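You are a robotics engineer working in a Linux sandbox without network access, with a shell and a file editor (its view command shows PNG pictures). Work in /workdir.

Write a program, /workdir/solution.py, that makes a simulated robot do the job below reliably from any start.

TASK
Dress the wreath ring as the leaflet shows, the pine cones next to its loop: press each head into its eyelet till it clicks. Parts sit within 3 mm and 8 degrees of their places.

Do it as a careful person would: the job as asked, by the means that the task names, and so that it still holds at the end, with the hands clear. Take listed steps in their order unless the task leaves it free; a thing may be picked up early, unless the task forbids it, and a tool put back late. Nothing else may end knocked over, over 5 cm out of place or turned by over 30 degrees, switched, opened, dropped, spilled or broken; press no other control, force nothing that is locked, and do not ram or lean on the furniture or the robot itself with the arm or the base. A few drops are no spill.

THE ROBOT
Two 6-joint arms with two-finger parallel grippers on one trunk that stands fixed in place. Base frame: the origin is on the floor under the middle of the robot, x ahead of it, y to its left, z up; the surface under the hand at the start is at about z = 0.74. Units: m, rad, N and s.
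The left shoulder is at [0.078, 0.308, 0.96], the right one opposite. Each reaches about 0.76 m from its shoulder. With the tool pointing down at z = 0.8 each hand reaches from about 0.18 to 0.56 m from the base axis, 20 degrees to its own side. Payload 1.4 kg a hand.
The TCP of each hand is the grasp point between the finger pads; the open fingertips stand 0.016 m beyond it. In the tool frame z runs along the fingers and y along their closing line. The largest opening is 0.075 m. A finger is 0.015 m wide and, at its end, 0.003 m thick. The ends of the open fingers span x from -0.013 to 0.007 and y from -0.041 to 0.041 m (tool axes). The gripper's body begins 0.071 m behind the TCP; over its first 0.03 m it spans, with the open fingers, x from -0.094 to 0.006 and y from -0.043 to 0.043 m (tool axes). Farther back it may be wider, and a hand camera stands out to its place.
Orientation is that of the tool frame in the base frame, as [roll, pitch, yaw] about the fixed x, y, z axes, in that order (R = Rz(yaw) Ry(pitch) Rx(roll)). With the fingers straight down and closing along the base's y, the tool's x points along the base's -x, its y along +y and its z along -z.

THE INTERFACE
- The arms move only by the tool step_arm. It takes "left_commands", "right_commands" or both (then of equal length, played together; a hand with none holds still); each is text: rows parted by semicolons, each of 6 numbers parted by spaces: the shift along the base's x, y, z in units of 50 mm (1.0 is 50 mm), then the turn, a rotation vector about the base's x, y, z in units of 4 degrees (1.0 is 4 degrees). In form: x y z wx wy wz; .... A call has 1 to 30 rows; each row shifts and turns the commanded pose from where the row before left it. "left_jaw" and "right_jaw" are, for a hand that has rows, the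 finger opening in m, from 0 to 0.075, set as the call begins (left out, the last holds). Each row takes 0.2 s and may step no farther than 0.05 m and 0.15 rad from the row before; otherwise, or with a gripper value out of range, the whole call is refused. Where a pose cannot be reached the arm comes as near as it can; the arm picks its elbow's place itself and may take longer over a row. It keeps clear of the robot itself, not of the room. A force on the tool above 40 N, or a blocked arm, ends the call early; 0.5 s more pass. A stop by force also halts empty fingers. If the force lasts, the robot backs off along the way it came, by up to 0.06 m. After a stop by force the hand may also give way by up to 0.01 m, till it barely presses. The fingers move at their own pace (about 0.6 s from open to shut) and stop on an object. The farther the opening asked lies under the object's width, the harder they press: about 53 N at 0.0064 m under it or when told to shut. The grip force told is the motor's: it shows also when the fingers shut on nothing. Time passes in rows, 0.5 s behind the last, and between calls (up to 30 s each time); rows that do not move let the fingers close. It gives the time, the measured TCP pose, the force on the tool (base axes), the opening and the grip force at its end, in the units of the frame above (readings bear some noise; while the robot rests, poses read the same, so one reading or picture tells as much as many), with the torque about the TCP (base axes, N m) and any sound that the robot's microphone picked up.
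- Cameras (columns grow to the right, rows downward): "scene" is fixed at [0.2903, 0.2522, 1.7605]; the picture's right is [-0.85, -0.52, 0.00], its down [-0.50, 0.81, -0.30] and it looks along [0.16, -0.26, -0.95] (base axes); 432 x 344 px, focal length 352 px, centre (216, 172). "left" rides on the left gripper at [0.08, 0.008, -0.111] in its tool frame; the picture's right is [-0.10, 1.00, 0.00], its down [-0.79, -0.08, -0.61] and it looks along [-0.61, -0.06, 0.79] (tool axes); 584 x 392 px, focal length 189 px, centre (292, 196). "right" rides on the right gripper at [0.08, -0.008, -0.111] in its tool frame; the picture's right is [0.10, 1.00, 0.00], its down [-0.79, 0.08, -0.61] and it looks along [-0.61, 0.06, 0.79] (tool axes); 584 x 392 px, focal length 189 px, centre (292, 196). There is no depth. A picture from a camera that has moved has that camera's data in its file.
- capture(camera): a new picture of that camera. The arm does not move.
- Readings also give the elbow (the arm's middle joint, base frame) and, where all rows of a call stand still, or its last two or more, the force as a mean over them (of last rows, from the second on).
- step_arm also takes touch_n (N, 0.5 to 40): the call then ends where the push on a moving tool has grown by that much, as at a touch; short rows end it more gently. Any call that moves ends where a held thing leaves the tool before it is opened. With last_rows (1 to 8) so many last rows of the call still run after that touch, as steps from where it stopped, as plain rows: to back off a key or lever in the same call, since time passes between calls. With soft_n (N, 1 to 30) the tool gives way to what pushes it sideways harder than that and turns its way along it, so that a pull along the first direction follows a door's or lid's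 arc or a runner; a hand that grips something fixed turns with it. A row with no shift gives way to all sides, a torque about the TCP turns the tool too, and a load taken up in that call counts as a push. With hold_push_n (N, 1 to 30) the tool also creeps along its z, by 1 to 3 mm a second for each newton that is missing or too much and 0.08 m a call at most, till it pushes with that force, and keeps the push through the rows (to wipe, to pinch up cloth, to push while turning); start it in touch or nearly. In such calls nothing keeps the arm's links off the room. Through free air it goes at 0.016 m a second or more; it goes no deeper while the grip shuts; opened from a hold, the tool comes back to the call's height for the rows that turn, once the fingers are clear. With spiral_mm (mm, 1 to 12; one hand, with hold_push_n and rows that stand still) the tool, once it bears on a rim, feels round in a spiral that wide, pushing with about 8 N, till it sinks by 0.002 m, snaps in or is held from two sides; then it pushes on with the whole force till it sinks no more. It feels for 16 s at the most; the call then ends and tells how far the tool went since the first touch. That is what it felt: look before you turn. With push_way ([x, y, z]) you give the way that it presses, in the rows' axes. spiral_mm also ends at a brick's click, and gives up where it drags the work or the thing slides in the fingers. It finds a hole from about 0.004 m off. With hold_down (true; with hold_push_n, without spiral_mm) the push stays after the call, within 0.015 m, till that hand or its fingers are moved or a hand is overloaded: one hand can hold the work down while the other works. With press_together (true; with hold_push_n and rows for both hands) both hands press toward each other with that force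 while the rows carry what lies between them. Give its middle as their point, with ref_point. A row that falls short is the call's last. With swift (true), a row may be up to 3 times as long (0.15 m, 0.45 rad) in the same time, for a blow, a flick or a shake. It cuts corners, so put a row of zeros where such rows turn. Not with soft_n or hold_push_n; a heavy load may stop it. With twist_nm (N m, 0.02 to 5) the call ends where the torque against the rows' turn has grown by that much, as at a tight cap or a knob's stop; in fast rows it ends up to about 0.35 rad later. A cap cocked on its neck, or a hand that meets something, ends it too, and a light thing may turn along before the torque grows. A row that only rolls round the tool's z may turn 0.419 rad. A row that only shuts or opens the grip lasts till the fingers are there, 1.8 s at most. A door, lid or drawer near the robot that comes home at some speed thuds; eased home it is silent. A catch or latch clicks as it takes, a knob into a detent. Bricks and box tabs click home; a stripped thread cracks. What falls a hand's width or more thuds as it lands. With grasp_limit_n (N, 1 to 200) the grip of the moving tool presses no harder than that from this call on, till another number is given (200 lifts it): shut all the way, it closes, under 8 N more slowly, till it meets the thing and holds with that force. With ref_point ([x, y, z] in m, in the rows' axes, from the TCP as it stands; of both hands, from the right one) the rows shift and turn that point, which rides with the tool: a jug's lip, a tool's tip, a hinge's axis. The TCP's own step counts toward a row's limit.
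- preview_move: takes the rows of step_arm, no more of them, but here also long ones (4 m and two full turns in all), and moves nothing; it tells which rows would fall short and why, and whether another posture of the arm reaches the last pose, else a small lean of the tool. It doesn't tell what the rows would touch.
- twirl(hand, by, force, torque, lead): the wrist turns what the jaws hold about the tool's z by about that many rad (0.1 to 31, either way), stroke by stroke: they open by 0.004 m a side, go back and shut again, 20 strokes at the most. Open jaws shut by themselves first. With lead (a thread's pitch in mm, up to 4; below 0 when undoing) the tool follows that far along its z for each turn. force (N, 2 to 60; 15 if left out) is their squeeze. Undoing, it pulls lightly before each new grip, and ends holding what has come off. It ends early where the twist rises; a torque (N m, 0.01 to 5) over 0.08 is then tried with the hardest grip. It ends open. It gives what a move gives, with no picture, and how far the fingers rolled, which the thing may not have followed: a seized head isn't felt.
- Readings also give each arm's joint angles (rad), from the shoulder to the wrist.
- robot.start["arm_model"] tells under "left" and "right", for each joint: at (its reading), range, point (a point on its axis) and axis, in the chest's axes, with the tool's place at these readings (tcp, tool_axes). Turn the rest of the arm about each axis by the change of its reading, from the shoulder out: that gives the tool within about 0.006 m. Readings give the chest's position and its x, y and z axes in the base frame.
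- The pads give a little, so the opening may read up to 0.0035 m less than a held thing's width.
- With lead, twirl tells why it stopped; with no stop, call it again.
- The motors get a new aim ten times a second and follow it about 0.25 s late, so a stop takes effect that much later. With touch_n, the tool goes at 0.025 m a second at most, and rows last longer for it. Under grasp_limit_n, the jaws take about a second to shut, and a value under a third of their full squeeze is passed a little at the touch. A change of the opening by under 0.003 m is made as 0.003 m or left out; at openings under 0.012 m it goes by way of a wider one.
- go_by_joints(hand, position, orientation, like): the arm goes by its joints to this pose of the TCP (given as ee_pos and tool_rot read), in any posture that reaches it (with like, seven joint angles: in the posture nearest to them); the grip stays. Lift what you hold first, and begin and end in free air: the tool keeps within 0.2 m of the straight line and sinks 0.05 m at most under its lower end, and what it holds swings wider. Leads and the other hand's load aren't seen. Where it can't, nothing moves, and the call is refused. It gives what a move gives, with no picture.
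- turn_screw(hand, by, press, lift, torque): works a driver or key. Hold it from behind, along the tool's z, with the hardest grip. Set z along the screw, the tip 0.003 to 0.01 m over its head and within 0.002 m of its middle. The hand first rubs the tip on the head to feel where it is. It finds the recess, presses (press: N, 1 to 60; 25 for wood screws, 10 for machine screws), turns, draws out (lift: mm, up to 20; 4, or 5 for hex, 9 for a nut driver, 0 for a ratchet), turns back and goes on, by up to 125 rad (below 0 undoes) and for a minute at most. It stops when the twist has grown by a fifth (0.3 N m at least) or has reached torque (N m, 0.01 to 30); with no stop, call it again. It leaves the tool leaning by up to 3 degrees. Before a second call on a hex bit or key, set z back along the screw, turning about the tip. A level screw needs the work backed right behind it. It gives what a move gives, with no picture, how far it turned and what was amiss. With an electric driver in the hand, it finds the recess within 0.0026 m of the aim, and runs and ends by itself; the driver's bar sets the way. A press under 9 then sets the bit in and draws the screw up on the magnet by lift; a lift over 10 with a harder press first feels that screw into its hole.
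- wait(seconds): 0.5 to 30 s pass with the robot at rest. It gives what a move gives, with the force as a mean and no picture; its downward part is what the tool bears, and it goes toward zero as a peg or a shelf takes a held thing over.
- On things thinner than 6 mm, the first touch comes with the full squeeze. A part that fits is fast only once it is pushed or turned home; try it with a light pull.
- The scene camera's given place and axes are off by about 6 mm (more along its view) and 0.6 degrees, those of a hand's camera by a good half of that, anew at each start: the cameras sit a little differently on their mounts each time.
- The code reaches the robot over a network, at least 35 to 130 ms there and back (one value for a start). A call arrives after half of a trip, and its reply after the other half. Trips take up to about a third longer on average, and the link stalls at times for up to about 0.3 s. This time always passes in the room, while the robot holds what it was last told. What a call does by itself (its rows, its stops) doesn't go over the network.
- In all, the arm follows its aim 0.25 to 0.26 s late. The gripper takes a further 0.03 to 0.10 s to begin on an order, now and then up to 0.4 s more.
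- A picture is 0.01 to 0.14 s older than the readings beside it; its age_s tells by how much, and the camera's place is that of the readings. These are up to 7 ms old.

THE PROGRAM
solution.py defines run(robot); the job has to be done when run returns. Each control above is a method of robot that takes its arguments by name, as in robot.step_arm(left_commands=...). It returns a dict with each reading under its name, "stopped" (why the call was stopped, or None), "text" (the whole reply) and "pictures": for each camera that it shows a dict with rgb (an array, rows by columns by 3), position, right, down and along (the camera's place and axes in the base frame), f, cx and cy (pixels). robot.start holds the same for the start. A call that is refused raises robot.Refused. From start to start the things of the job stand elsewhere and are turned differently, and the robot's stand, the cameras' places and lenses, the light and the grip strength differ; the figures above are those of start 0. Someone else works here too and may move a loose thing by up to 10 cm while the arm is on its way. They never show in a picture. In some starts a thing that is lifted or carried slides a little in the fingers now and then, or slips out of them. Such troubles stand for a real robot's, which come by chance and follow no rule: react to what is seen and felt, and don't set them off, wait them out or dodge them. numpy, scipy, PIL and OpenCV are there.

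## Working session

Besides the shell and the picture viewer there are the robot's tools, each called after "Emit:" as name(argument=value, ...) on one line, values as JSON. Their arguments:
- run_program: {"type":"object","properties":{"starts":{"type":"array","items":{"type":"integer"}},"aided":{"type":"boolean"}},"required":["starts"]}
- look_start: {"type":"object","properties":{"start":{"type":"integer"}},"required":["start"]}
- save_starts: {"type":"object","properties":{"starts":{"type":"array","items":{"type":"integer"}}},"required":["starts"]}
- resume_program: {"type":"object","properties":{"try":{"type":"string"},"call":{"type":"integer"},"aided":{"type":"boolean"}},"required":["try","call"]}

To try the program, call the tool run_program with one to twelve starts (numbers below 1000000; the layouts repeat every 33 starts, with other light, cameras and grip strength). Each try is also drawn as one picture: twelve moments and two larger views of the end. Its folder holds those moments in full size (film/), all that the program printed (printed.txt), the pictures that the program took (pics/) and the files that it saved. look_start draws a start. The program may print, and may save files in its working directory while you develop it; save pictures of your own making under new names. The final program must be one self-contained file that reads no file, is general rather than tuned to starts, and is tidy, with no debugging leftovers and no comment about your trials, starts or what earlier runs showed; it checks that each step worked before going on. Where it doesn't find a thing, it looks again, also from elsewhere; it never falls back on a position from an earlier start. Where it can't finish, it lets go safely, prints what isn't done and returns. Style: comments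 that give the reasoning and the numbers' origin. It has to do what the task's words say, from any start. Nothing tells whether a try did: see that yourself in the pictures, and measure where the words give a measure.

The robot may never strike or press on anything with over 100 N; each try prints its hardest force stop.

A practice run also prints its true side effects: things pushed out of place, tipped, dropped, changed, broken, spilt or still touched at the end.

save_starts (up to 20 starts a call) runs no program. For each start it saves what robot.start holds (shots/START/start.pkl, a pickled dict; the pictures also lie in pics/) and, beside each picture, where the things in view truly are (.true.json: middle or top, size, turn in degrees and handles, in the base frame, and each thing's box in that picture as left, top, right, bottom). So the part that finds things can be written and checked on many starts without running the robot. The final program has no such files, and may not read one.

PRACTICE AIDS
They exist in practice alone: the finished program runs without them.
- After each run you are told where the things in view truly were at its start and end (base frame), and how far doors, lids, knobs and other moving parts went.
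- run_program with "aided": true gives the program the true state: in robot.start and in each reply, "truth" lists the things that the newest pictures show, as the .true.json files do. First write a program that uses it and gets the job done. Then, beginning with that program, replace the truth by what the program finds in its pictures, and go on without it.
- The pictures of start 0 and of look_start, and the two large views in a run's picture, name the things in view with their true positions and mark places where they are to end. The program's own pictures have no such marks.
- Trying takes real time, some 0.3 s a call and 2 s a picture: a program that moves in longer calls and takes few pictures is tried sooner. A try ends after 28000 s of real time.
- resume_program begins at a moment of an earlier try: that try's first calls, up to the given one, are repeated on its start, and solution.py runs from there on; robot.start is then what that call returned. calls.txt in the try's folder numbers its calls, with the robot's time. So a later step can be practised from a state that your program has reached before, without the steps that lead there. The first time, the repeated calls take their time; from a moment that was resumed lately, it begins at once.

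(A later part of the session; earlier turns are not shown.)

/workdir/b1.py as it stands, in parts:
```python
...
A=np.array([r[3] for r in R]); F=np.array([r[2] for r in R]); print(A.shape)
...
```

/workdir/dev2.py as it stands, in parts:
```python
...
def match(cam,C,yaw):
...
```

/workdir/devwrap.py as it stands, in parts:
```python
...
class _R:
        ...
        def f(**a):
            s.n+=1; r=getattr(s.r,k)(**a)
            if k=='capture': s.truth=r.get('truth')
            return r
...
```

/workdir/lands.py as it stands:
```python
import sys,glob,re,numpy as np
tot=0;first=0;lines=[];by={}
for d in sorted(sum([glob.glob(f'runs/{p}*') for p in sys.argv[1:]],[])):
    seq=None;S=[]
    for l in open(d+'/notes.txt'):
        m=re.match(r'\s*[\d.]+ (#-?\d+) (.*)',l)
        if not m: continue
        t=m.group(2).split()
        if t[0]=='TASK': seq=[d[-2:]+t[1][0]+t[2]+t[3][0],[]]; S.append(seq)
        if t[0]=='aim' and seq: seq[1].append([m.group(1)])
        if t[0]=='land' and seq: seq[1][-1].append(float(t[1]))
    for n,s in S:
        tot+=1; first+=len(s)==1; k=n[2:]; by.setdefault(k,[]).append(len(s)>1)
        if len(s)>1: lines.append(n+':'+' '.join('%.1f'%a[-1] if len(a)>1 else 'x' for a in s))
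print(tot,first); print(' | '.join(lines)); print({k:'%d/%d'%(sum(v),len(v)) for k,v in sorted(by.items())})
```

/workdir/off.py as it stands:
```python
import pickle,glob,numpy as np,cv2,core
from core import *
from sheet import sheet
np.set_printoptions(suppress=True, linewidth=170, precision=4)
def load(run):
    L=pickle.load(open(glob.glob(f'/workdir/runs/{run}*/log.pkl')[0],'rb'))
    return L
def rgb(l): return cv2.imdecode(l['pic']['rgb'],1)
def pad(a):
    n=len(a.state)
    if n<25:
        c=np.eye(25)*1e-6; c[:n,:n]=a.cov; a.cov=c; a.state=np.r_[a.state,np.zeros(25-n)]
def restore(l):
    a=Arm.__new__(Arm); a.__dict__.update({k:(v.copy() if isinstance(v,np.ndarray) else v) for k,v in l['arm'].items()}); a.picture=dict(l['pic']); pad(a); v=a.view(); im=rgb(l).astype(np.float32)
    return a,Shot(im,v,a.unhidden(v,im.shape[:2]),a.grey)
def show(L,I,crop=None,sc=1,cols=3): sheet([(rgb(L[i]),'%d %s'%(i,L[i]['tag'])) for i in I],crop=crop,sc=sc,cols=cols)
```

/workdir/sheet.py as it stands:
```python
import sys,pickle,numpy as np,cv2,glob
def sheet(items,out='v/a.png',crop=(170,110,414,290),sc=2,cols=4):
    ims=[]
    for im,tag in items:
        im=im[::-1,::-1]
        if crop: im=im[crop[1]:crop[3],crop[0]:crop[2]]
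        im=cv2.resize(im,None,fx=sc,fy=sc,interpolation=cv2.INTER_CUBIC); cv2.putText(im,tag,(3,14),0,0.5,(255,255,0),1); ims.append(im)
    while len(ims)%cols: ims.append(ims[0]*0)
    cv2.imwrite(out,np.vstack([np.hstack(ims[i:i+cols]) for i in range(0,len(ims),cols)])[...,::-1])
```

Emit:
run_program(starts=[80,82,83,84,85,86,87,88,89,90,91,92])

```text
start 80: the program ran to its end; ended at 473 s after 407 calls; force stops 0; side effects: none; picture: runs/038_start80/film.png
truly, at the start (base frame, m): wreath ring middle [0.539, 0.03, 0.753], turned -89.0 degrees; cream rose middle [0.541, 0.233, 0.766], turned 19.0 degrees; teal succulent middle [0.466, 0.312, 0.765], turned -92.0 degrees; red berry cluster middle [0.512, -0.28, 0.766], turned 155.0 degrees; cream rose middle [0.531, -0.206, 0.766], turned 118.0 degrees; teal succulent middle [0.588, -0.299, 0.765], turned -131.0 degrees; pine cone middle [0.463, 0.236, 0.77], turned -55.0 degrees; pine cone middle [0.682, -0.245, 0.77], turned -94.0 degrees; teal succulent middle [0.619, 0.23, 0.765], turned 93.0 degrees; cream rose middle [0.606, -0.226, 0.766], turned -168.0 degrees; red berry cluster middle [0.622, 0.306, 0.766], turned 56.0 degrees; teal succulent middle [0.544, 0.309, 0.765], turned -18.0 degrees; small leaf ring middle [0.488, 0.487, 0.751], turned -44.0 degrees; square post middle [0.514, -0.482, 0.751], turned -90.0 degrees; square post middle [0.514, -0.54, 0.751], turned -90.0 degrees; medium petal ring middle [0.49, 0.624, 0.754], turned 25.0 degrees
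truly, at the end (base frame, m): wreath ring middle [0.494, 0.01, 0.753], turned -88.0 degrees; cream rose middle [0.491, 0.112, 0.767], turned 3.0 degrees; teal succulent middle [0.544, 0.09, 0.765], turned -117.0 degrees; red berry cluster middle [0.44, -0.083, 0.766], turned 148.0 degrees; cream rose middle [0.377, 0.008, 0.767], turned -179.0 degrees; teal succulent middle [0.548, -0.064, 0.765], turned -106.0 degrees; pine cone middle [0.576, 0.042, 0.77], turned -72.0 degrees; pine cone middle [0.578, -0.015, 0.77], turned -63.0 degrees; teal succulent middle [0.395, -0.047, 0.765], turned 55.0 degrees; cream rose middle [0.497, -0.09, 0.767], turned -150.0 degrees; red berry cluster middle [0.434, 0.102, 0.766], turned 64.0 degrees; teal succulent middle [0.392, 0.063, 0.765], turned -54.0 degrees; drilled board middle [0.541, 0.271, 0.749], turned -92.0 degrees; small leaf ring middle [0.488, 0.487, 0.751], turned -44.0 degrees; square post middle [0.514, -0.482, 0.751], turned -90.0 degrees; drilled board middle [0.595, -0.262, 0.749], turned -104.0 degrees
All eleven heads have snapped in.

start 82: the program ran to its end; ended at 546 s after 493 calls; force stops 0; side effects: none; picture: runs/038_start82/film.png
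truly, at the start (base frame, m): wreath ring middle [0.567, 0.025, 0.753], turned -86.0 degrees; cream rose middle [0.566, 0.256, 0.766], turned 32.0 degrees; teal succulent middle [0.475, 0.316, 0.765], turned -79.0 degrees; red berry cluster middle [0.478, -0.339, 0.766], turned -173.0 degrees; cream rose middle [0.455, -0.267, 0.766], turned 150.0 degrees; teal succulent middle [0.552, -0.315, 0.765], turned -99.0 degrees; pine cone middle [0.489, 0.242, 0.77], turned -42.0 degrees; pine cone middle [0.603, -0.219, 0.77], turned -62.0 degrees; teal succulent middle [0.642, 0.271, 0.765], turned 106.0 degrees; cream rose middle [0.529, -0.243, 0.766], turned -136.0 degrees; red berry cluster middle [0.628, 0.345, 0.766], turned 69.0 degrees; teal succulent middle [0.551, 0.331, 0.765], turned -5.0 degrees; drilled board middle [0.541, -0.279, 0.749], turned -72.0 degrees; small leaf ring middle [0.488, 0.487, 0.751], turned -44.0 degrees; medium petal ring middle [0.49, 0.624, 0.754], turned 25.0 degrees; square post middle [0.514, -0.482, 0.751], turned -90.0 degrees
truly, at the end (base frame, m): wreath ring middle [0.502, 0.017, 0.753], turned -86.0 degrees; cream rose middle [0.495, 0.119, 0.767], turned 17.0 degrees; teal succulent middle [0.548, 0.098, 0.765], turned -100.0 degrees; red berry cluster middle [0.451, -0.078, 0.766], turned -170.0 degrees; cream rose middle [0.385, 0.01, 0.767], turned -139.0 degrees; teal succulent middle [0.559, -0.055, 0.765], turned -72.0 degrees; pine cone middle [0.583, 0.052, 0.77], turned -68.0 degrees; pine cone middle [0.586, -0.005, 0.77], turned -40.0 degrees; teal succulent middle [0.405, -0.044, 0.765], turned 66.0 degrees; cream rose middle [0.508, -0.083, 0.767], turned -116.0 degrees; red berry cluster middle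 [0.438, 0.107, 0.766], turned 78.0 degrees; teal succulent middle [0.398, 0.066, 0.765], turned -40.0 degrees; drilled board middle [0.539, -0.28, 0.749], turned -72.0 degrees; drilled board middle [0.557, 0.291, 0.749], turned -79.0 degrees; small leaf ring middle [0.488, 0.487, 0.751], turned -44.0 degrees; square post middle [0.514, -0.482, 0.751], turned -90.0 degrees
All eleven heads have snapped in.

start 83: the program ran to its end; ended at 497 s after 412 calls; force stops 0; side effects: none; picture: runs/038_start83/film.png
truly, at the start (base frame, m): wreath ring middle [0.55, -0.006, 0.753], turned -89.0 degrees; cream rose middle [0.474, 0.216, 0.766], turned 12.0 degrees; teal succulent middle [0.409, 0.303, 0.765], turned -99.0 degrees; red berry cluster middle [0.394, -0.304, 0.766], turned 171.0 degrees; cream rose middle [0.392, -0.228, 0.766], turned 134.0 degrees; teal succulent middle [0.472, -0.301, 0.765], turned -115.0 degrees; pine cone middle [0.397, 0.228, 0.77], turned -62.0 degrees; pine cone middle [0.548, -0.222, 0.77], turned -78.0 degrees; teal succulent middle [0.551, 0.204, 0.765], turned 86.0 degrees; cream rose middle [0.47, -0.225, 0.766], turned -152.0 degrees; red berry cluster middle [0.563, 0.279, 0.766], turned 49.0 degrees; teal succulent middle [0.486, 0.291, 0.765], turned -25.0 degrees; drilled board middle [0.471, -0.263, 0.749], turned -88.0 degrees; drilled board middle [0.48, 0.253, 0.749], turned -99.0 degrees; square post middle [0.514, -0.482, 0.751], turned -90.0 degrees; square post middle [0.514, -0.54, 0.751], turned -90.0 degrees
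truly, at the end (base frame, m): wreath ring middle [0.499, 0.001, 0.753], turned -93.0 degrees; cream rose middle [0.503, 0.103, 0.767], turned -1.0 degrees; teal succulent middle [0.554, 0.077, 0.765], turned -126.0 degrees; red berry cluster middle [0.437, -0.088, 0.766], turned 161.0 degrees; cream rose middle [0.382, 0.008, 0.767], turned -167.0 degrees; teal succulent middle [0.547, -0.077, 0.765], turned -90.0 degrees; pine cone middle [0.583, 0.027, 0.77], turned -88.0 degrees; pine cone middle [0.58, -0.031, 0.77], turned -59.0 degrees; teal succulent middle [0.396, -0.048, 0.765], turned 52.0 degrees; cream rose middle [0.494, -0.099, 0.767], turned -139.0 degrees; red berry cluster middle [0.446, 0.097, 0.766], turned 55.0 degrees; teal succulent middle [0.401, 0.062, 0.765], turned -57.0 degrees; drilled board middle [0.47, -0.263, 0.749], turned -88.0 degrees; drilled board middle [0.479, 0.253, 0.749], turned -99.0 degrees; square post middle [0.514, -0.482, 0.751], turned -90.0 degrees; square post middle [0.514, -0.54, 0.751], turned -90.0 degrees
All eleven heads have snapped in.

start 84: the program ran to its end; ended at 505 s after 434 calls; force stops 1, the hardest at 40 N; side effects: none; picture: runs/038_start84/film.png
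truly, at the start (base frame, m): wreath ring middle [0.568, 0.002, 0.753], turned -89.0 degrees; cream rose middle [0.49, 0.23, 0.766], turned 38.0 degrees; teal succulent middle [0.393, 0.28, 0.765], turned -73.0 degrees; red berry cluster middle [0.501, -0.319, 0.766], turned -176.0 degrees; cream rose middle [0.481, -0.245, 0.766], turned 147.0 degrees; teal succulent middle [0.576, -0.298, 0.765], turned -102.0 degrees; pine cone middle [0.415, 0.207, 0.77], turned -36.0 degrees; pine cone middle [0.631, -0.204, 0.77], turned -65.0 degrees; teal succulent middle [0.564, 0.253, 0.765], turned 112.0 degrees; cream rose middle [0.556, -0.225, 0.766], turned -139.0 degrees; red berry cluster middle [0.542, 0.326, 0.766], turned 75.0 degrees; teal succulent middle [0.468, 0.303, 0.765], turned 1.0 degrees; drilled board middle [0.566, -0.261, 0.749], turned -75.0 degrees; drilled board middle [0.479, 0.266, 0.749], turned -73.0 degrees; square post middle [0.514, -0.482, 0.751], turned -90.0 degrees; square post middle [0.514, -0.54, 0.751], turned -90.0 degrees
truly, at the end (base frame, m): wreath ring middle [0.497, -0.008, 0.753], turned -95.0 degrees; cream rose middle [0.506, 0.093, 0.767], turned 19.0 degrees; teal succulent middle [0.556, 0.065, 0.765], turned -96.0 degrees; red berry cluster middle [0.433, -0.095, 0.766], turned 175.0 degrees; cream rose middle [0.381, 0.002, 0.767], turned -153.0 degrees; teal succulent middle [0.543, -0.089, 0.765], turned -80.0 degrees; pine cone middle [0.583, 0.014, 0.77], turned -62.0 degrees; pine cone middle [0.578, -0.043, 0.77], turned -49.0 degrees; teal succulent middle [0.393, -0.054, 0.765], turned 68.0 degrees; cream rose middle [0.489, -0.108, 0.767], turned -124.0 degrees; red berry cluster middle [0.448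, 0.09, 0.766], turned 76.0 degrees; teal succulent middle [0.402, 0.056, 0.765], turned -37.0 degrees; drilled board middle [0.478, 0.266, 0.749], turned -73.0 degrees; square post middle [0.514, -0.482, 0.751], turned -90.0 degrees; drilled board middle [0.565, -0.261, 0.749], turned -75.0 degrees; square post middle [0.514, -0.54, 0.751], turned -90.0 degrees
All eleven heads have snapped in.

start 85: the program ran to its end; ended at 515 s after 446 calls; force stops 0; side effects: none; picture: runs/038_start85/film.png
truly, at the start (base frame, m): wreath ring middle [0.578, 0.002, 0.753], turned -89.0 degrees; cream rose middle [0.444, 0.214, 0.766], turned 13.0 degrees; teal succulent middle [0.377, 0.3, 0.765], turned -98.0 degrees; red berry cluster middle [0.383, -0.302, 0.766], turned 180.0 degrees; cream rose middle [0.369, -0.227, 0.766], turned 143.0 degrees; teal succulent middle [0.46, -0.287, 0.765], turned -106.0 degrees; pine cone middle [0.367, 0.224, 0.77], turned -61.0 degrees; pine cone middle [0.522, -0.198, 0.77], turned -69.0 degrees; teal succulent middle [0.521, 0.203, 0.765], turned 87.0 degrees; cream rose middle [0.445, -0.213, 0.766], turned -143.0 degrees; red berry cluster middle [0.532, 0.278, 0.766], turned 50.0 degrees; teal succulent middle [0.454, 0.289, 0.765], turned -24.0 degrees; drilled board middle [0.452, -0.25, 0.749], turned -79.0 degrees; drilled board middle [0.449, 0.251, 0.749], turned -98.0 degrees; square post middle [0.514, -0.482, 0.751], turned -90.0 degrees; square post middle [0.514, -0.54, 0.751], turned -90.0 degrees
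truly, at the end (base frame, m): wreath ring middle [0.501, -0.021, 0.753], turned -84.0 degrees; cream rose middle [0.49, 0.08, 0.767], turned -10.0 degrees; teal succulent middle [0.545, 0.062, 0.765], turned -126.0 degrees; red berry cluster middle [0.453, -0.118, 0.766], turned 179.0 degrees; cream rose middle [0.384, -0.032, 0.767], turned -152.0 degrees; teal succulent middle [0.56, -0.092, 0.765], turned -86.0 degrees; pine cone middle [0.58, 0.017, 0.77], turned -76.0 degrees; pine cone middle [0.586, -0.04, 0.77], turned -43.0 degrees; teal succulent middle [0.406, -0.085, 0.765], turned 50.0 degrees; cream rose middle [0.51, -0.121, 0.767], turned -136.0 degrees; red berry cluster middle [0.434, 0.066, 0.766], turned 65.0 degrees; teal succulent middle [0.395, 0.025, 0.765], turned -63.0 degrees; drilled board middle [0.448, 0.251, 0.749], turned -98.0 degrees; drilled board middle [0.452, -0.251, 0.749], turned -79.0 degrees; small leaf ring middle [0.488, 0.487, 0.751], turned -44.0 degrees; square post middle [0.514, -0.482, 0.751], turned -90.0 degrees
All eleven heads have snapped in.

start 86: the program ran to its end; ended at 474 s after 419 calls; force stops 0; side effects: none; picture: runs/038_start86/film.png
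truly, at the start (base frame, m): wreath ring middle [0.535, 0.018, 0.753], turned -92.0 degrees; cream rose middle [0.529, 0.259, 0.766], turned 21.0 degrees; teal succulent middle [0.452, 0.335, 0.765], turned -90.0 degrees; red berry cluster middle [0.418, -0.285, 0.766], turned 168.0 degrees; cream rose middle [0.419, -0.209, 0.766], turned 131.0 degrees; teal succulent middle [0.496, -0.286, 0.765], turned -118.0 degrees; pine cone middle [0.451, 0.259, 0.77], turned -53.0 degrees; pine cone middle [0.575, -0.211, 0.77], turned -81.0 degrees; teal succulent middle [0.607, 0.259, 0.765], turned 95.0 degrees; cream rose middle [0.497, -0.21, 0.766], turned -155.0 degrees; red berry cluster middle [0.608, 0.335, 0.766], turned 58.0 degrees; teal succulent middle [0.53, 0.335, 0.765], turned -16.0 degrees; drilled board middle [0.496, -0.248, 0.749], turned -91.0 degrees; small leaf ring middle [0.488, 0.487, 0.751], turned -44.0 degrees; medium petal ring middle [0.49, 0.624, 0.754], turned 25.0 degrees; drilled board middle [0.53, 0.297, 0.749], turned -90.0 degrees
truly, at the end (base frame, m): wreath ring middle [0.504, 0.026, 0.753], turned -94.0 degrees; cream rose middle [0.51, 0.127, 0.767], turned 4.0 degrees; teal succulent middle [0.561, 0.1, 0.765], turned -117.0 degrees; red berry cluster middle [0.44, -0.062, 0.766], turned 155.0 degrees; cream rose middle [0.387, 0.035, 0.767], turned -174.0 degrees; teal succulent middle [0.55, -0.054, 0.765], turned -92.0 degrees; pine cone middle [0.589, 0.05, 0.77], turned -86.0 degrees; pine cone middle [0.585, -0.008, 0.77], turned -62.0 degrees; teal succulent middle [0.4, -0.021, 0.765], turned 59.0 degrees; cream rose middle [0.496, -0.074, 0.767], turned -137.0 degrees; red berry cluster middle [0.453, 0.123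, 0.766], turned 58.0 degrees; teal succulent middle [0.407, 0.089, 0.765], turned -51.0 degrees; drilled board middle [0.495, -0.248, 0.749], turned -91.0 degrees; drilled board middle [0.529, 0.298, 0.749], turned -90.0 degrees; small leaf ring middle [0.488, 0.487, 0.751], turned -44.0 degrees; square post middle [0.514, -0.482, 0.751], turned -90.0 degrees
All eleven heads have snapped in.

start 87: the program ran to its end; ended at 325 s after 279 calls; force stops 0; side effects: none; picture: runs/038_start87/film.png
truly, at the start (base frame, m): wreath ring middle [0.561, 0.001, 0.753], turned -92.0 degrees; cream rose middle [0.457, 0.245, 0.766], turned -4.0 degrees; teal succulent middle [0.419, 0.347, 0.765], turned -115.0 degrees; red berry cluster middle [0.466, -0.283, 0.766], turned 164.0 degrees; cream rose middle [0.473, -0.207, 0.766], turned 127.0 degrees; teal succulent middle [0.544, -0.289, 0.765], turned -122.0 degrees; pine cone middle [0.386, 0.278, 0.77], turned -78.0 degrees; pine cone middle [0.628, -0.221, 0.77], turned -85.0 degrees; teal succulent middle [0.528, 0.211, 0.765], turned 70.0 degrees; cream rose middle [0.55, -0.214, 0.766], turned -159.0 degrees; red berry cluster middle [0.56, 0.28, 0.766], turned 33.0 degrees; teal succulent middle [0.489, 0.313, 0.765], turned -41.0 degrees; drilled board middle [0.473, 0.279, 0.749], turned -115.0 degrees; square post middle [0.514, -0.482, 0.751], turned -90.0 degrees; square post middle [0.514, -0.54, 0.751], turned -90.0 degrees; peg rail middle [0.358, -0.75, 0.751], turned -90.0 degrees
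truly, at the end (base frame, m): wreath ring middle [0.516, -0.003, 0.753], turned -95.0 degrees; cream rose middle [0.457, 0.245, 0.766], turned -4.0 degrees; teal succulent middle [0.575, 0.07, 0.765], turned -148.0 degrees; red berry cluster middle [0.466, -0.283, 0.766], turned 164.0 degrees; cream rose middle [0.472, -0.207, 0.766], turned 127.0 degrees; teal succulent middle [0.544, -0.289, 0.765], turned -122.0 degrees; pine cone middle [0.601, 0.019, 0.77], turned -115.0 degrees; pine cone middle [0.596, -0.038, 0.77], turned -67.0 degrees; teal succulent middle [0.528, 0.211, 0.765], turned 70.0 degrees; cream rose middle [0.55, -0.214, 0.766], turned -159.0 degrees; red berry cluster middle [0.56, 0.28, 0.766], turned 33.0 degrees; teal succulent middle [0.489, 0.313, 0.765], turned -41.0 degrees; drilled board middle [0.473, 0.279, 0.749], turned -115.0 degrees; drilled board middle [0.547, -0.252, 0.749], turned -95.0 degrees; square post middle [0.514, -0.482, 0.751], turned -90.0 degrees; small leaf ring middle [0.488, 0.487, 0.751], turned -44.0 degrees
Stopped: no succulent could be picked
Not pressed in: rose, berries, succulent, rose, succulent, berries, rose, succulent

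start 88: the program ran to its end; ended at 512 s after 469 calls; force stops 0; side effects: none; picture: runs/038_start88/film.png
truly, at the start (base frame, m): wreath ring middle [0.56, 0.02, 0.753], turned -91.0 degrees; cream rose middle [0.521, 0.22, 0.766], turned 19.0 degrees; teal succulent middle [0.446, 0.299, 0.765], turned -92.0 degrees; red berry cluster middle [0.448, -0.263, 0.766], turned 142.0 degrees; cream rose middle [0.482, -0.195, 0.766], turned 105.0 degrees; teal succulent middle [0.518, -0.298, 0.765], turned -144.0 degrees; pine cone middle [0.443, 0.223, 0.77], turned -55.0 degrees; pine cone middle [0.621, -0.265, 0.77], turned -107.0 degrees; teal succulent middle [0.599, 0.218, 0.765], turned 93.0 degrees; cream rose middle [0.552, -0.23, 0.766], turned 179.0 degrees; red berry cluster middle [0.602, 0.294, 0.766], turned 56.0 degrees; teal succulent middle [0.524, 0.296, 0.765], turned -18.0 degrees; drilled board middle [0.535, -0.264, 0.749], turned -117.0 degrees; small leaf ring middle [0.488, 0.487, 0.751], turned -44.0 degrees; medium petal ring middle [0.49, 0.624, 0.754], turned 25.0 degrees; drilled board middle [0.522, 0.258, 0.749], turned -92.0 degrees
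truly, at the end (base frame, m): wreath ring middle [0.512, 0.001, 0.753], turned -92.0 degrees; cream rose middle [0.515, 0.103, 0.767], turned 5.0 degrees; teal succulent middle [0.567, 0.077, 0.765], turned -116.0 degrees; red berry cluster middle [0.451, -0.088, 0.766], turned 127.0 degrees; cream rose middle [0.395, 0.007, 0.767], turned 167.0 degrees; teal succulent middle [0.561, -0.077, 0.765], turned -121.0 degrees; pine cone middle [0.596, 0.028, 0.77], turned -83.0 degrees; pine cone middle [0.594, -0.03, 0.77], turned -84.0 degrees; teal succulent middle [0.409, -0.049, 0.765], turned 57.0 degrees; cream rose middle [0.508, -0.099, 0.767], turned -166.0 degrees; red berry cluster middle [0.458, 0.097, 0.766], turned 63.0 degrees; teal succulent middle [0.413, 0.061, 0.765], turned -52.0 degrees; drilled board middle [0.521, 0.258, 0.749], turned -92.0 degrees; drilled board middle [0.532, -0.261, 0.749], turned -117.0 degrees; small leaf ring middle [0.488, 0.487, 0.751], turned -44.0 degrees; square post middle [0.514, -0.482, 0.751], turned -90.0 degrees
All eleven heads have snapped in.

start 89: the program ran to its end; ended at 492 s after 403 calls; force stops 0; side effects: none; picture: runs/038_start89/film.png
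truly, at the start (base frame, m): wreath ring middle [0.585, 0.009, 0.753], turned -90.0 degrees; cream rose middle [0.479, 0.211, 0.766], turned 15.0 degrees; teal succulent middle [0.409, 0.295, 0.765], turned -96.0 degrees; red berry cluster middle [0.421, -0.319, 0.766], turned -171.0 degrees; cream rose middle [0.395, -0.247, 0.766], turned 152.0 degrees; teal succulent middle [0.494, -0.292, 0.765], turned -97.0 degrees; pine cone middle [0.401, 0.22, 0.77], turned -59.0 degrees; pine cone middle [0.542, -0.194, 0.77], turned -60.0 degrees; teal succulent middle [0.556, 0.203, 0.765], turned 89.0 degrees; cream rose middle [0.469, -0.221, 0.766], turned -134.0 degrees; red berry cluster middle [0.564, 0.279, 0.766], turned 52.0 degrees; teal succulent middle [0.487, 0.287, 0.765], turned -22.0 degrees; small leaf ring middle [0.488, 0.487, 0.751], turned -44.0 degrees; drilled board middle [0.482, -0.256, 0.749], turned -70.0 degrees; drilled board middle [0.483, 0.249, 0.749], turned -96.0 degrees; medium petal ring middle [0.49, 0.624, 0.754], turned 25.0 degrees
truly, at the end (base frame, m): wreath ring middle [0.499, -0.007, 0.753], turned -87.0 degrees; cream rose middle [0.492, 0.095, 0.767], turned 1.0 degrees; teal succulent middle [0.546, 0.074, 0.765], turned -120.0 degrees; red berry cluster middle [0.447, -0.102, 0.766], turned -172.0 degrees; cream rose middle [0.382, -0.013, 0.767], turned -142.0 degrees; teal succulent middle [0.555, -0.08, 0.765], turned -74.0 degrees; pine cone middle [0.58, 0.028, 0.77], turned -72.0 degrees; pine cone middle [0.583, -0.03, 0.77], turned -37.0 degrees; teal succulent middle [0.401, -0.067, 0.765], turned 54.0 degrees; cream rose middle [0.504, -0.107, 0.767], turned -122.0 degrees; red berry cluster middle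 [0.436, 0.083, 0.766], turned 64.0 degrees; teal succulent middle [0.395, 0.043, 0.765], turned -57.0 degrees; drilled board middle [0.481, -0.256, 0.749], turned -70.0 degrees; drilled board middle [0.482, 0.249, 0.749], turned -96.0 degrees; small leaf ring middle [0.488, 0.487, 0.751], turned -44.0 degrees; square post middle [0.514, -0.482, 0.751], turned -90.0 degrees
All eleven heads have snapped in.

start 90: the program ran to its end; ended at 476 s after 412 calls; force stops 0; side effects: none; picture: runs/038_start90/film.png
truly, at the start (base frame, m): wreath ring middle [0.509, 0.003, 0.753], turned -95.0 degrees; cream rose middle [0.454, 0.226, 0.766], turned 27.0 degrees; teal succulent middle [0.368, 0.294, 0.765], turned -84.0 degrees; red berry cluster middle [0.479, -0.297, 0.766], turned 176.0 degrees; cream rose middle [0.469, -0.221, 0.766], turned 139.0 degrees; teal succulent middle [0.556, -0.287, 0.765], turned -110.0 degrees; pine cone middle [0.376, 0.218, 0.77], turned -47.0 degrees; pine cone middle [0.624, -0.201, 0.77], turned -73.0 degrees; teal succulent middle [0.531, 0.234, 0.765], turned 101.0 degrees; cream rose middle [0.547, -0.211, 0.766], turned -147.0 degrees; red berry cluster middle [0.524, 0.309, 0.766], turned 64.0 degrees; teal succulent middle [0.446, 0.302, 0.765], turned -10.0 degrees; drilled board middle [0.45, 0.264, 0.749], turned -84.0 degrees; square post middle [0.514, -0.482, 0.751], turned -90.0 degrees; square post middle [0.514, -0.54, 0.751], turned -90.0 degrees; peg rail middle [0.358, -0.75, 0.751], turned -90.0 degrees
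truly, at the end (base frame, m): wreath ring middle [0.504, 0.005, 0.753], turned -94.0 degrees; cream rose middle [0.51, 0.106, 0.767], turned 15.0 degrees; teal succulent middle [0.561, 0.079, 0.765], turned -106.0 degrees; red berry cluster middle [0.441, -0.083, 0.766], turned 165.0 degrees; cream rose middle [0.388, 0.013, 0.767], turned -161.0 degrees; teal succulent middle [0.551, -0.074, 0.765], turned -82.0 degrees; pine cone middle [0.589, 0.029, 0.77], turned -71.0 degrees; pine cone middle [0.585, -0.028, 0.77], turned -54.0 degrees; teal succulent middle [0.4, -0.043, 0.765], turned 64.0 degrees; cream rose middle [0.498, -0.095, 0.767], turned -132.0 degrees; red berry cluster middle [0.453, 0.102, 0.766], turned 68.0 degrees; teal succulent middle [0.407, 0.067, 0.765], turned -45.0 degrees; drilled board middle [0.449, 0.264, 0.749], turned -84.0 degrees; small leaf ring middle [0.488, 0.487, 0.751], turned -44.0 degrees; drilled board middle [0.55, -0.249, 0.749], turned -82.0 degrees; square post middle [0.514, -0.482, 0.751], turned -90.0 degrees
All eleven heads have snapped in.

start 91: the program ran to its end; ended at 472 s after 419 calls; force stops 0; side effects: none; picture: runs/038_start91/film.png
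truly, at the start (base frame, m): wreath ring middle [0.519, 0.003, 0.753], turned -92.0 degrees; cream rose middle [0.531, 0.27, 0.766], turned 8.0 degrees; teal succulent middle [0.472, 0.362, 0.765], turned -103.0 degrees; red berry cluster middle [0.463, -0.302, 0.766], turned 149.0 degrees; cream rose middle [0.49, -0.231, 0.766], turned 112.0 degrees; teal succulent middle [0.537, -0.329, 0.765], turned -137.0 degrees; pine cone middle [0.455, 0.288, 0.77], turned -66.0 degrees; pine cone middle [0.636, -0.285, 0.77], turned -100.0 degrees; teal succulent middle [0.607, 0.252, 0.765], turned 82.0 degrees; cream rose middle [0.563, -0.258, 0.766], turned -174.0 degrees; red berry cluster middle [0.624, 0.326, 0.766], turned 45.0 degrees; teal succulent middle [0.548, 0.344, 0.765], turned -29.0 degrees; drilled board middle [0.55, -0.293, 0.749], turned -110.0 degrees; small leaf ring middle [0.488, 0.487, 0.751], turned -44.0 degrees; medium petal ring middle [0.49, 0.624, 0.754], turned 25.0 degrees; square post middle [0.514, -0.482, 0.751], turned -90.0 degrees
truly, at the end (base frame, m): wreath ring middle [0.496, 0.004, 0.753], turned -93.0 degrees; cream rose middle [0.501, 0.106, 0.767], turned -9.0 degrees; teal succulent middle [0.552, 0.079, 0.765], turned -135.0 degrees; red berry cluster middle [0.434, -0.085, 0.766], turned 139.0 degrees; cream rose middle [0.379, 0.011, 0.767], turned 174.0 degrees; teal succulent middle [0.543, -0.075, 0.765], turned -108.0 degrees; pine cone middle [0.58, 0.029, 0.77], turned -103.0 degrees; pine cone middle [0.577, -0.029, 0.77], turned -74.0 degrees; teal succulent middle [0.392, -0.045, 0.765], turned 40.0 degrees; cream rose middle [0.49, -0.096, 0.767], turned -153.0 degrees; red berry cluster middle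 [0.444, 0.101, 0.766], turned 46.0 degrees; teal succulent middle [0.398, 0.065, 0.765], turned -69.0 degrees; drilled board middle [0.537, 0.307, 0.749], turned -103.0 degrees; drilled board middle [0.549, -0.294, 0.749], turned -110.0 degrees; small leaf ring middle [0.488, 0.487, 0.751], turned -44.0 degrees; square post middle [0.514, -0.482, 0.751], turned -90.0 degrees
All eleven heads have snapped in.

start 92: the program ran to its end; ended at 568 s after 455 calls; force stops 0; side effects: none; picture: runs/038_start92/film.png
truly, at the start (base frame, m): wreath ring middle [0.585, 0.009, 0.753], turned -90.0 degrees; cream rose middle [0.466, 0.242, 0.766], turned 45.0 degrees; teal succulent middle [0.364, 0.281, 0.765], turned -66.0 degrees; red berry cluster middle [0.406, -0.266, 0.766], turned 173.0 degrees; cream rose middle [0.401, -0.191, 0.766], turned 136.0 degrees; teal succulent middle [0.484, -0.261, 0.765], turned -113.0 degrees; pine cone middle [0.394, 0.211, 0.77], turned -29.0 degrees; pine cone middle [0.556, -0.18, 0.77], turned -76.0 degrees; teal succulent middle [0.537, 0.273, 0.765], turned 119.0 degrees; cream rose middle [0.478, -0.185, 0.766], turned -150.0 degrees; red berry cluster middle [0.507, 0.343, 0.766], turned 82.0 degrees; teal succulent middle [0.435, 0.312, 0.765], turned 8.0 degrees; drilled board middle [0.481, -0.223, 0.749], turned -86.0 degrees; drilled board middle [0.451, 0.277, 0.749], turned -66.0 degrees; square post middle [0.514, -0.482, 0.751], turned -90.0 degrees; square post middle [0.514, -0.54, 0.751], turned -90.0 degrees
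truly, at the end (base frame, m): wreath ring middle [0.492, -0.005, 0.753], turned -88.0 degrees; cream rose middle [0.487, 0.097, 0.767], turned 26.0 degrees; teal succulent middle [0.541, 0.075, 0.765], turned -88.0 degrees; red berry cluster middle [0.439, -0.099, 0.766], turned 160.0 degrees; cream rose middle [0.375, -0.009, 0.767], turned -168.0 degrees; teal succulent middle [0.547, -0.079, 0.765], turned -93.0 degrees; pine cone middle [0.574, 0.028, 0.77], turned -42.0 degrees; pine cone middle [0.576, -0.029, 0.77], turned -53.0 degrees; teal succulent middle [0.394, -0.063, 0.765], turned 74.0 degrees; cream rose middle [0.496, -0.105, 0.767], turned -141.0 degrees; red berry cluster middle [0.431, 0.086, 0.766], turned 86.0 degrees; teal succulent middle [0.389, 0.047, 0.765], turned -31.0 degrees; drilled board middle [0.45, 0.277, 0.749], turned -66.0 degrees; drilled board middle [0.481, -0.224, 0.749], turned -86.0 degrees; small leaf ring middle [0.488, 0.487, 0.751], turned -44.0 degrees; square post middle [0.514, -0.482, 0.751], turned -90.0 degrees
All eleven heads have snapped in.
```

```bash
cd /workdir; python3 sum.py 038 500 | sed 's/\[0, 1, 2, 3, 4, 5, 6, 7, 8, 9, 10\]//g; s/! regrasp[^|]*/rg /g'; python3 lands.py 038;  grep -v "want\|hole\|votes\|settle" runs/038_start87/notes.txt | tail -32 | cut -c1-130
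```

```text
== 038_start80 465.7 lands 11 All eleven heads have snapped in.
    r9#27 rg | l1#36 REGRIP | r5#57 REGRIP | l3#69 rg 
== 038_start82 538.4 lands 17 All eleven heads have snapped in.
    r10#18 stem cone [296.9 149.1] 0.86 [-4.6 1.3 0. ] 0.0399 | r10#24 retry | l0#26 rg | l1#38 retry | l6#52 retry | r5#59 rg | r8#71 retry | r8#75 retry | l2#84 retry
== 038_start83 489.8 lands 12 All eleven heads have snapped in.
    l4#32 rg | r5#47 rg | r7#74 retry
== 038_start84 497.9 lands 11 All eleven heads have snapped in.
    #17 ring: too few [4, 5, 6, 7, 8, 9]  | r5#50 resurvey | r5#56 REGRIP | r8#61 stop stopped in row 5 (right hand): the force on the tool passed its l | l3#68 rg | r7#73 rg 
== 038_start85 508.1 lands 13 All eleven heads have snapped in.
    l1#35 stem succulent [289.6 152. ] 0.84 [ 4.7 1.4 -0.1] 0.0473 | l1#41 retry | l4#43 rg | l6#55 retry | l2#61 REGRIP
== 038_start86 466.9 lands 12 All eleven heads have snapped in.
    l0#23 stem cone [292.4 159.1] 0.77 [10.3 -2.6 -0. ] 0.0396 | r8#56 REGRIP | r7#68 rg | r7#68 rg | r7#75 retry
== 038_start87 320.3 lands 3 picked / Not pressed in: rose, berries, succulent, rose, succulent, berries, rose, succulent
    l0#24 rg | l1#30 resurvey
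== 038_start88 505.3 lands 12 All eleven heads have snapped in.
    #5 ring: no match | l0#25 ring: rejected 0.0662 | l0#25 hover: not seen | l0#26 find_ring | l1#34 ring: rejected 0.1367 | l1#34 hover: not seen | l1#35 find_ring | l1#38 ring: rejected 0.1994 | l1#38 hover: not seen | l1#39 find_ring | r9#54 rg | r5#60 resurvey | r5#63 stem rose [295.4 152. ] 0.83 [ 0.6 -5.6 -0. ] 0.0467 | r8#71 REGRIP | l2#76 ring: rejected 0.1951 | l2#76 hover: not seen | l2#77 find_ring | l2#84 retry
== 038_start89 483.9 lands 11 All eleven heads have snapped in.
    r9#29 rg | l2#49 rg | l2#50 stem rose [286.3 151.2] 0.85 [ 4.7 0.4 -0.1] 0.0473
== 038_start90 468.1 lands 12 All eleven heads have snapped in.
    l4#30 rg | r9#47 retry
== 038_start91 465.2 lands 11 All eleven heads have snapped in.
    #7 ring: too few [4, 5, 6, 7, 8, 9]  | #14 ring: too few [4, 5, 6, 7, 8, 9]  | r7#67 rg 
== 038_start92 560.3 lands 12 All eleven heads have snapped in.
    #7 ring: too few [0, 3, 5, 6, 7, 8]  | l1#34 resurvey | l1#42 rg | l6#53 stem succulent [293.2 157.5] 0.9 [-4.7 0.1 -0. ] 0.0478 | l6#59 retry | l6#60 REGRIP | l2#62 rg | r8#73 stem rose [291.2 150.7] 0.87 [-5.2 1.4 -0.1] 0.046 | r7#77 rg | l3#82 rg 
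125 112
82r10c:-1.3 6.6 | 82l1s:-0.3 5.7 | 82l6s:0.6 7.3 | 82r8r:0.8 0.2 10.1 | 82l2r:-0.2 7.3 | 83r7b:2.9 10.8 | 85l1s:3.7 5.9 | 85l6s:-1.2 4.7 | 86r7b:1.8 9.5 | 88l2r:0.2 5.4 | 90r9s:0.2 5.3 | 92l6s:-0.6 5.0
{'l0c': '0/12', 'l1s': '2/12', 'l2r': '2/11', 'l3b': '0/11', 'l4s': '0/12', 'l6s': '3/11', 'r10c': '1/12', 'r5r': '0/11', 'r7b': '2/11', 'r8r': '1/11', 'r9s': '1/11'}
213.0 #42 head list [0.5 0.3 2.7] 2.1 ['berries', 'succulent', 'succulent', 'rose', 'succulent']
217.7 #43 high [0.42  0.346] 0.4683
221.6 #44 at [-2.2 -1.7  0. ] 0.2148 [2.1 0.7 0.8]
223.0 #44 feel -0.8671 -8.6
223.0 #44 felt -0.2558 0.6992
227.1 #44 grip 0.0479 [ 1.8 -0.9 -0.9]
232.5 #45 stem succulent [292.1 153.8] 0.86 [-0.8237  0.318   0.0039] 0.0479
235.2 #46 ring 5 5 0 [ 0.5009 -0.0021 -0.0898]
236.8 #47 ring 4 4 1 [ 0.5006 -0.0022 -0.0901]
238.7 #47 aim 2 [-0.0641  0.4804] 13.3
239.8 #47 land 6.1
243.4 #47 HEARD ['heard: snap']
243.4 #47 press 20 True 13.5
247.3 #47 TASK left 4 succulent
250.5 #48 high [0.488 0.313] 0.6038
253.6 #49 at [5.  0.9 0. ] 0.163 [0.7 1.3 0.7]
257.9 #50 head list [0.5 0.2 1.2] 1.9 ['succulent', 'succulent', 'rose', 'berries', 'succulent']
262.6 #51 high [0.489 0.313] 0.5712
266.5 #52 at [ 3.9 -4.1  0. ] 0.1598 [-1.3 -1.  -1. ]
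270.8 #53 head list [0.5 0.3 2.7] 1.9 ['berries', 'succulent', 'succulent', 'rose']
275.6 #54 high [0.489 0.313] 0.5946
278.7 #55 at [ 6.9 -4.2  0. ] 0.1727 [ 1.1 -0.6  0.2]
283.0 #56 head list [0.5 0.3 2.7] 2.3 ['berries', 'succulent', 'succulent', 'rose']
288.1 #57 high [0.489 0.311] 0.5433
291.3 #58 at [ 3.  -1.1  0. ] 0.1723 [-0.1  0.2  1.4]
295.6 #59 head list [0.5 0.3 2.6] 1.8 ['berries', 'succulent', 'succulent', 'rose']
300.5 #60 high [0.49  0.313] 0.6238
304.4 #61 at [ 4.9 -4.1  0. ] 0.1753 [-1.5 -0.1 -1.7]
308.7 #62 head list [0.5 0.2 1.2] 1.8 ['succulent', 'succulent', 'rose', 'berries', 'succulent']
313.6 #63 high [0.489 0.313] 0.5916
315.9 #64 at [ 9.8 -8.3  0. ] 0.1342 [-1.3 -2.2 -1.8]
320.3 #65 head list [0.5 0.2 1.2] 2.0 ['succulent', 'rose', 'berries', 'succulent']
```

```bash
cd /workdir && cat > t.py <<'E'
from off import *
L=load('038_start87'); M=load('038_start88')
sheet([(rgb(L[i]),'%d %s'%(i,L[i]['tag'])) for i in (48,49,50)]+[(rgb(M[i]),'88 %d %s'%(i,M[i]['tag'])) for i in (34,38,76)],crop=(92,92,492,392),sc=1,cols=3)
E
python3 t.py; grep -v "want\|hole\|votes" runs/038_start84/notes.txt | grep -B12 -A12 " stop " | cut -c1-170; grep -v "want\|votes\|settle" runs/038_start87/notes.txt | grep -A7 "#49 at\|#41 at" | cut -c1-130
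```

```text
361.4 #58 at [ 2.7 -2.4  0. ] 0.3712 [-1.2 -0.7 -1.5]
362.8 #58 feel 0.6188 -7.3
362.8 #58 felt -0.0673 -0.6743
364.4 #58 settle [ 2.8 -0.3  2.1]
366.8 #58 grip 0.0469 [-1.2  1.1  1.1]
371.6 #59 stem rose [294.9 150.6] 0.87 [-2.7 -1.5 -0. ] 0.0469
373.9 #60 ring 4 4 1 [ 0.4837 -0.0048 -0.0737]
375.6 #61 ring 2 2 1 [ 0.4835 -0.0047 -0.0733]
377.6 #61 aim 2 [ 0.1996 -0.2681] 13.0
378.9 #61 land 3.6
380.1 #61 land 9.9
382.3 #61 HEARD ['heard: snap']
382.3 #61 stop stopped in row 5 (right hand): the force on the tool passed its limit at 40 N (the readings are from after the stop); the commanded pose is now the measure
382.3 #61 press 20 True 13.8
389.6 #61 TASK left 2 rose
392.4 #62 high [0.486 0.23 ] 0.5781
394.9 #62 settle [-1.5  0.2 -2. ]
395.6 #63 at [-4.9 -0.8  0. ] 0.4778 [-1.3  1.1 -1.5]
397.1 #63 feel -1.3 -9.3
397.1 #63 felt -0.0379 1.3
400.3 #63 grip 0.046 [-0.4804 -0.7316 -0.6093]
405.1 #64 stem rose [287.9 154.1] 0.67 [ 1.1 -0.8  0. ] 0.046
407.9 #65 ring 3 3 1 [ 0.4808 -0.0075 -0.0856]
409.4 #66 ring 2 2 1 [ 0.4805 -0.0076 -0.0849]
411.3 #66 aim 2 [0.4756 0.1366] 12.9
208.9 #41 at [0.6 5.  0. ] 0.1846 [1.2 0.1 0.9]
213.0 #42 hole berries [0.56  0.278] 0.77
213.0 #42 hole succulent [0.528 0.21 ] 0.69
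213.0 #42 hole succulent [0.492 0.314] 0.56
213.0 #42 hole rose [0.46  0.246] 0.45
213.0 #42 hole succulent [0.42  0.346] 0.54
213.0 #42 hole succulent [0.392 0.294] 0.15
213.0 #42 head list [0.5 0.3 2.7] 2.1 ['berries', 'succulent', 'succulent', 'rose', 'succulent']
--
253.6 #49 at [5.  0.9 0. ] 0.163 [0.7 1.3 0.7]
257.9 #50 hole succulent [0.508 0.134] 0.32
257.9 #50 hole rose [0.424 0.162] 0.01
257.9 #50 hole succulent [0.532 0.21 ] 0.7
257.9 #50 hole rose [0.46  0.246] 0.43
257.9 #50 hole berries [0.56  0.282] 0.75
257.9 #50 hole succulent [0.492 0.314] 0.57
257.9 #50 head list [0.5 0.2 1.2] 1.9 ['succulent', 'succulent', 'rose', 'berries', 'succulent']
```

View /workdir/v/a.png

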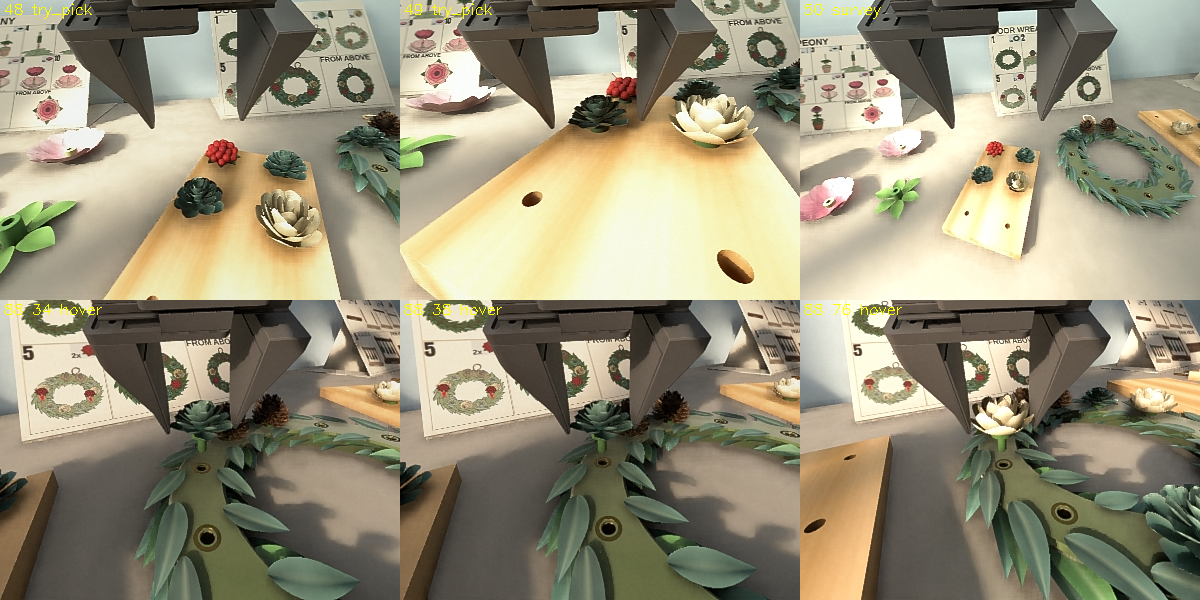

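```bash
cd /workdir && cat > margins.py <<'E'
import sys,glob,re,numpy as np
H={};A={};S={};F=[];E=[]
for d in sorted(sum([glob.glob(f'runs/{p}*') for p in sys.argv[1:]],[])):
    kind=None;holes=[];first=0
    for l in open(d+'/notes.txt'):
        m=re.match(r'\s*[\d.]+ (#-?\d+) (.*)',l)
        if not m: continue
        t=m.group(2).replace('[',' [ ').replace(']',' ] ').split()
        if t[0]=='TASK': kind=t[3]
        if t[0]=='high': H.setdefault(kind,[]).append((float(t[-1]),d[-2:]))
        if t[0]=='at': A.setdefault(kind,[]).append((float(t[6]),d[-2:]))
        if t[0]=='hole': holes.append((t[1],float(t[-1])))
        if t[0]=='head':
            E.append((float(t[7]),d[-2:]))
            if kind is None:
                want={'cone':2,'rose':3,'succulent':4,'berries':2}
                for k,s in holes: S.setdefault(k,[]).append((s,d[-2:]))
            holes=[]
for n,D in (('high',H),('at',A)):
    for k,v in D.items(): print(n,k,len(v),'med %.2f'%np.median([a for a,_ in v]),' '.join('%.2f(%s)'%a for a in sorted(v)[:7]))
for k,v in S.items(): print('survey',k,len(v),' '.join('%.2f(%s)'%a for a in sorted(v) if 0.12<a[0]<0.42))
print('evidence',sorted(E)[:8])
E
python3 margins.py 033 035 036 037 038; for r in runs/03[5678]*; do echo -n "${r: -2}:"; grep "head list" $r/notes.txt | head -2 | grep -o "'[a-z]" | wc -l | tr '\n' ' '; done
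```

```text
high cone 80 med 0.63 0.46(60) 0.48(86) 0.49(80) 0.49(80) 0.50(91) 0.51(73) 0.53(56)
high succulent 171 med 0.79 0.22(92) 0.24(92) 0.24(92) 0.25(92) 0.27(92) 0.39(92) 0.47(87)
high rose 120 med 0.57 0.34(88) 0.36(88) 0.38(56) 0.39(88) 0.42(56) 0.42(60) 0.43(56)
high berries 76 med 0.86 0.80(62) 0.83(82) 0.83(72) 0.83(89) 0.83(56) 0.84(68) 0.84(66)
at cone 80 med 0.59 0.42(73) 0.50(69) 0.51(55) 0.52(80) 0.52(78) 0.52(91) 0.52(80)
at succulent 167 med 0.62 0.10(87) 0.13(87) 0.15(87) 0.16(87) 0.16(87) 0.16(87) 0.17(87)
at rose 120 med 0.45 0.25(88) 0.32(59) 0.32(56) 0.32(56) 0.32(73) 0.34(73) 0.35(73)
at berries 76 med 0.82 0.75(62) 0.77(62) 0.78(69) 0.78(82) 0.78(76) 0.78(72) 0.79(66)
survey cone 84 
survey succulent 163 
survey rose 158 0.13(82) 0.14(88) 0.24(60) 0.29(65) 0.29(88) 0.35(58) 0.35(76) 0.35(82) 0.35(88) 0.36(55) 0.36(62) 0.36(66) 0.36(82) 0.36(84) 0.37(57) 0.37(69) 0.37(75) 0.37(80) 0.38(62) 0.38(64) 0.38(68) 0.38(80) 0.39(63) 0.39(70) 0.39(80) 0.39(80) 0.40(56) 0.40(58) 0.40(67) 0.40(90) 0.41(61) 0.41(65) 0.41(77) 0.41(82) 0.41(88)
survey berries 81 
evidence [(1.4, '56'), (1.6, '88'), (1.8, '60'), (1.8, '87'), (1.8, '87'), (1.9, '56'), (1.9, '87'), (1.9, '87')]
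56:11 60:10 62:11 62:11 63:11 64:11 65:11 66:11 67:11 68:11 69:11 70:11 71:11 72:11 73:11 74:11 75:11 76:11 77:11 78:11 79:11 80:11 81:11 80:11 82:11 83:11 84:11 85:11 86:11 87:11 88:11 89:11 90:11 91:11 92:11 
```

```bash
cd /workdir && grep "high\| at " runs/038_start92/notes.txt | sed -n 5,16p | cut -c1-70; for r in 035_start60 038_start88 038_start82 036_start65; do grep "hole rose.* 0.[12]" runs/$r/notes.txt | head -3; done
```

```text
174.7 #28 high [ 0.481 -0.263] 0.7583
178.2 #29 at [4.1 0.6 0. ] 0.5798 [-0.3265 -0.3166 -0.7695]
211.8 #33 high [0.366 0.28 ] 0.2424
218.9 #35 high [0.367 0.281] 0.2174
225.7 #37 high [0.366 0.281] 0.25
232.6 #39 high [0.367 0.281] 0.2423
239.5 #41 high [0.367 0.281] 0.2734
243.2 #42 at [ 3.1 -1.9  0. ] 0.3291 [ 1.5 -0.8  0.7]
282.6 #46 high [0.435 0.312] 0.3927
286.1 #47 at [11.1  1.5  0. ] 0.278 [-0.5486 -0.2743  0.1148]
317.6 #51 high [0.54  0.274] 0.7209
320.3 #52 at [ 3.  -0.9  0. ] 0.4108 [-2.1  0.2 -1.6]
 21.8 #6 hole rose [0.568 0.21 ] 0.24
493.1 #83 hole rose [0.492 0.194] 0.04
493.1 #83 hole rose [0.492 0.29 ] 0.05
 27.4 #8 hole rose [0.52  0.222] 0.41
 48.1 #15 hole rose [ 0.58  -0.346] 0.14
 48.1 #15 hole rose [ 0.48  -0.194] 0.29
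 21.9 #6 hole rose [0.568 0.258] 0.35
 43.0 #13 hole rose [ 0.62  -0.294] 0.13
 22.3 #6 hole rose [0.548 0.218] 0.29
```

```bash
cd /workdir && cat > t.py <<'E'
from off import *
items=[]
for r,i in (('038_start92',35),('038_start92',42),('035_start60',6),('038_start88',15),('036_start65',6),('038_start92',36)):
    L=load(r); items.append((rgb(L[i]),'%s %d'%(r[-2:],i)))
sheet(items,crop=(92,172,492,392),sc=1,cols=3)
E
python3 t.py
```

```text
(no output)
```

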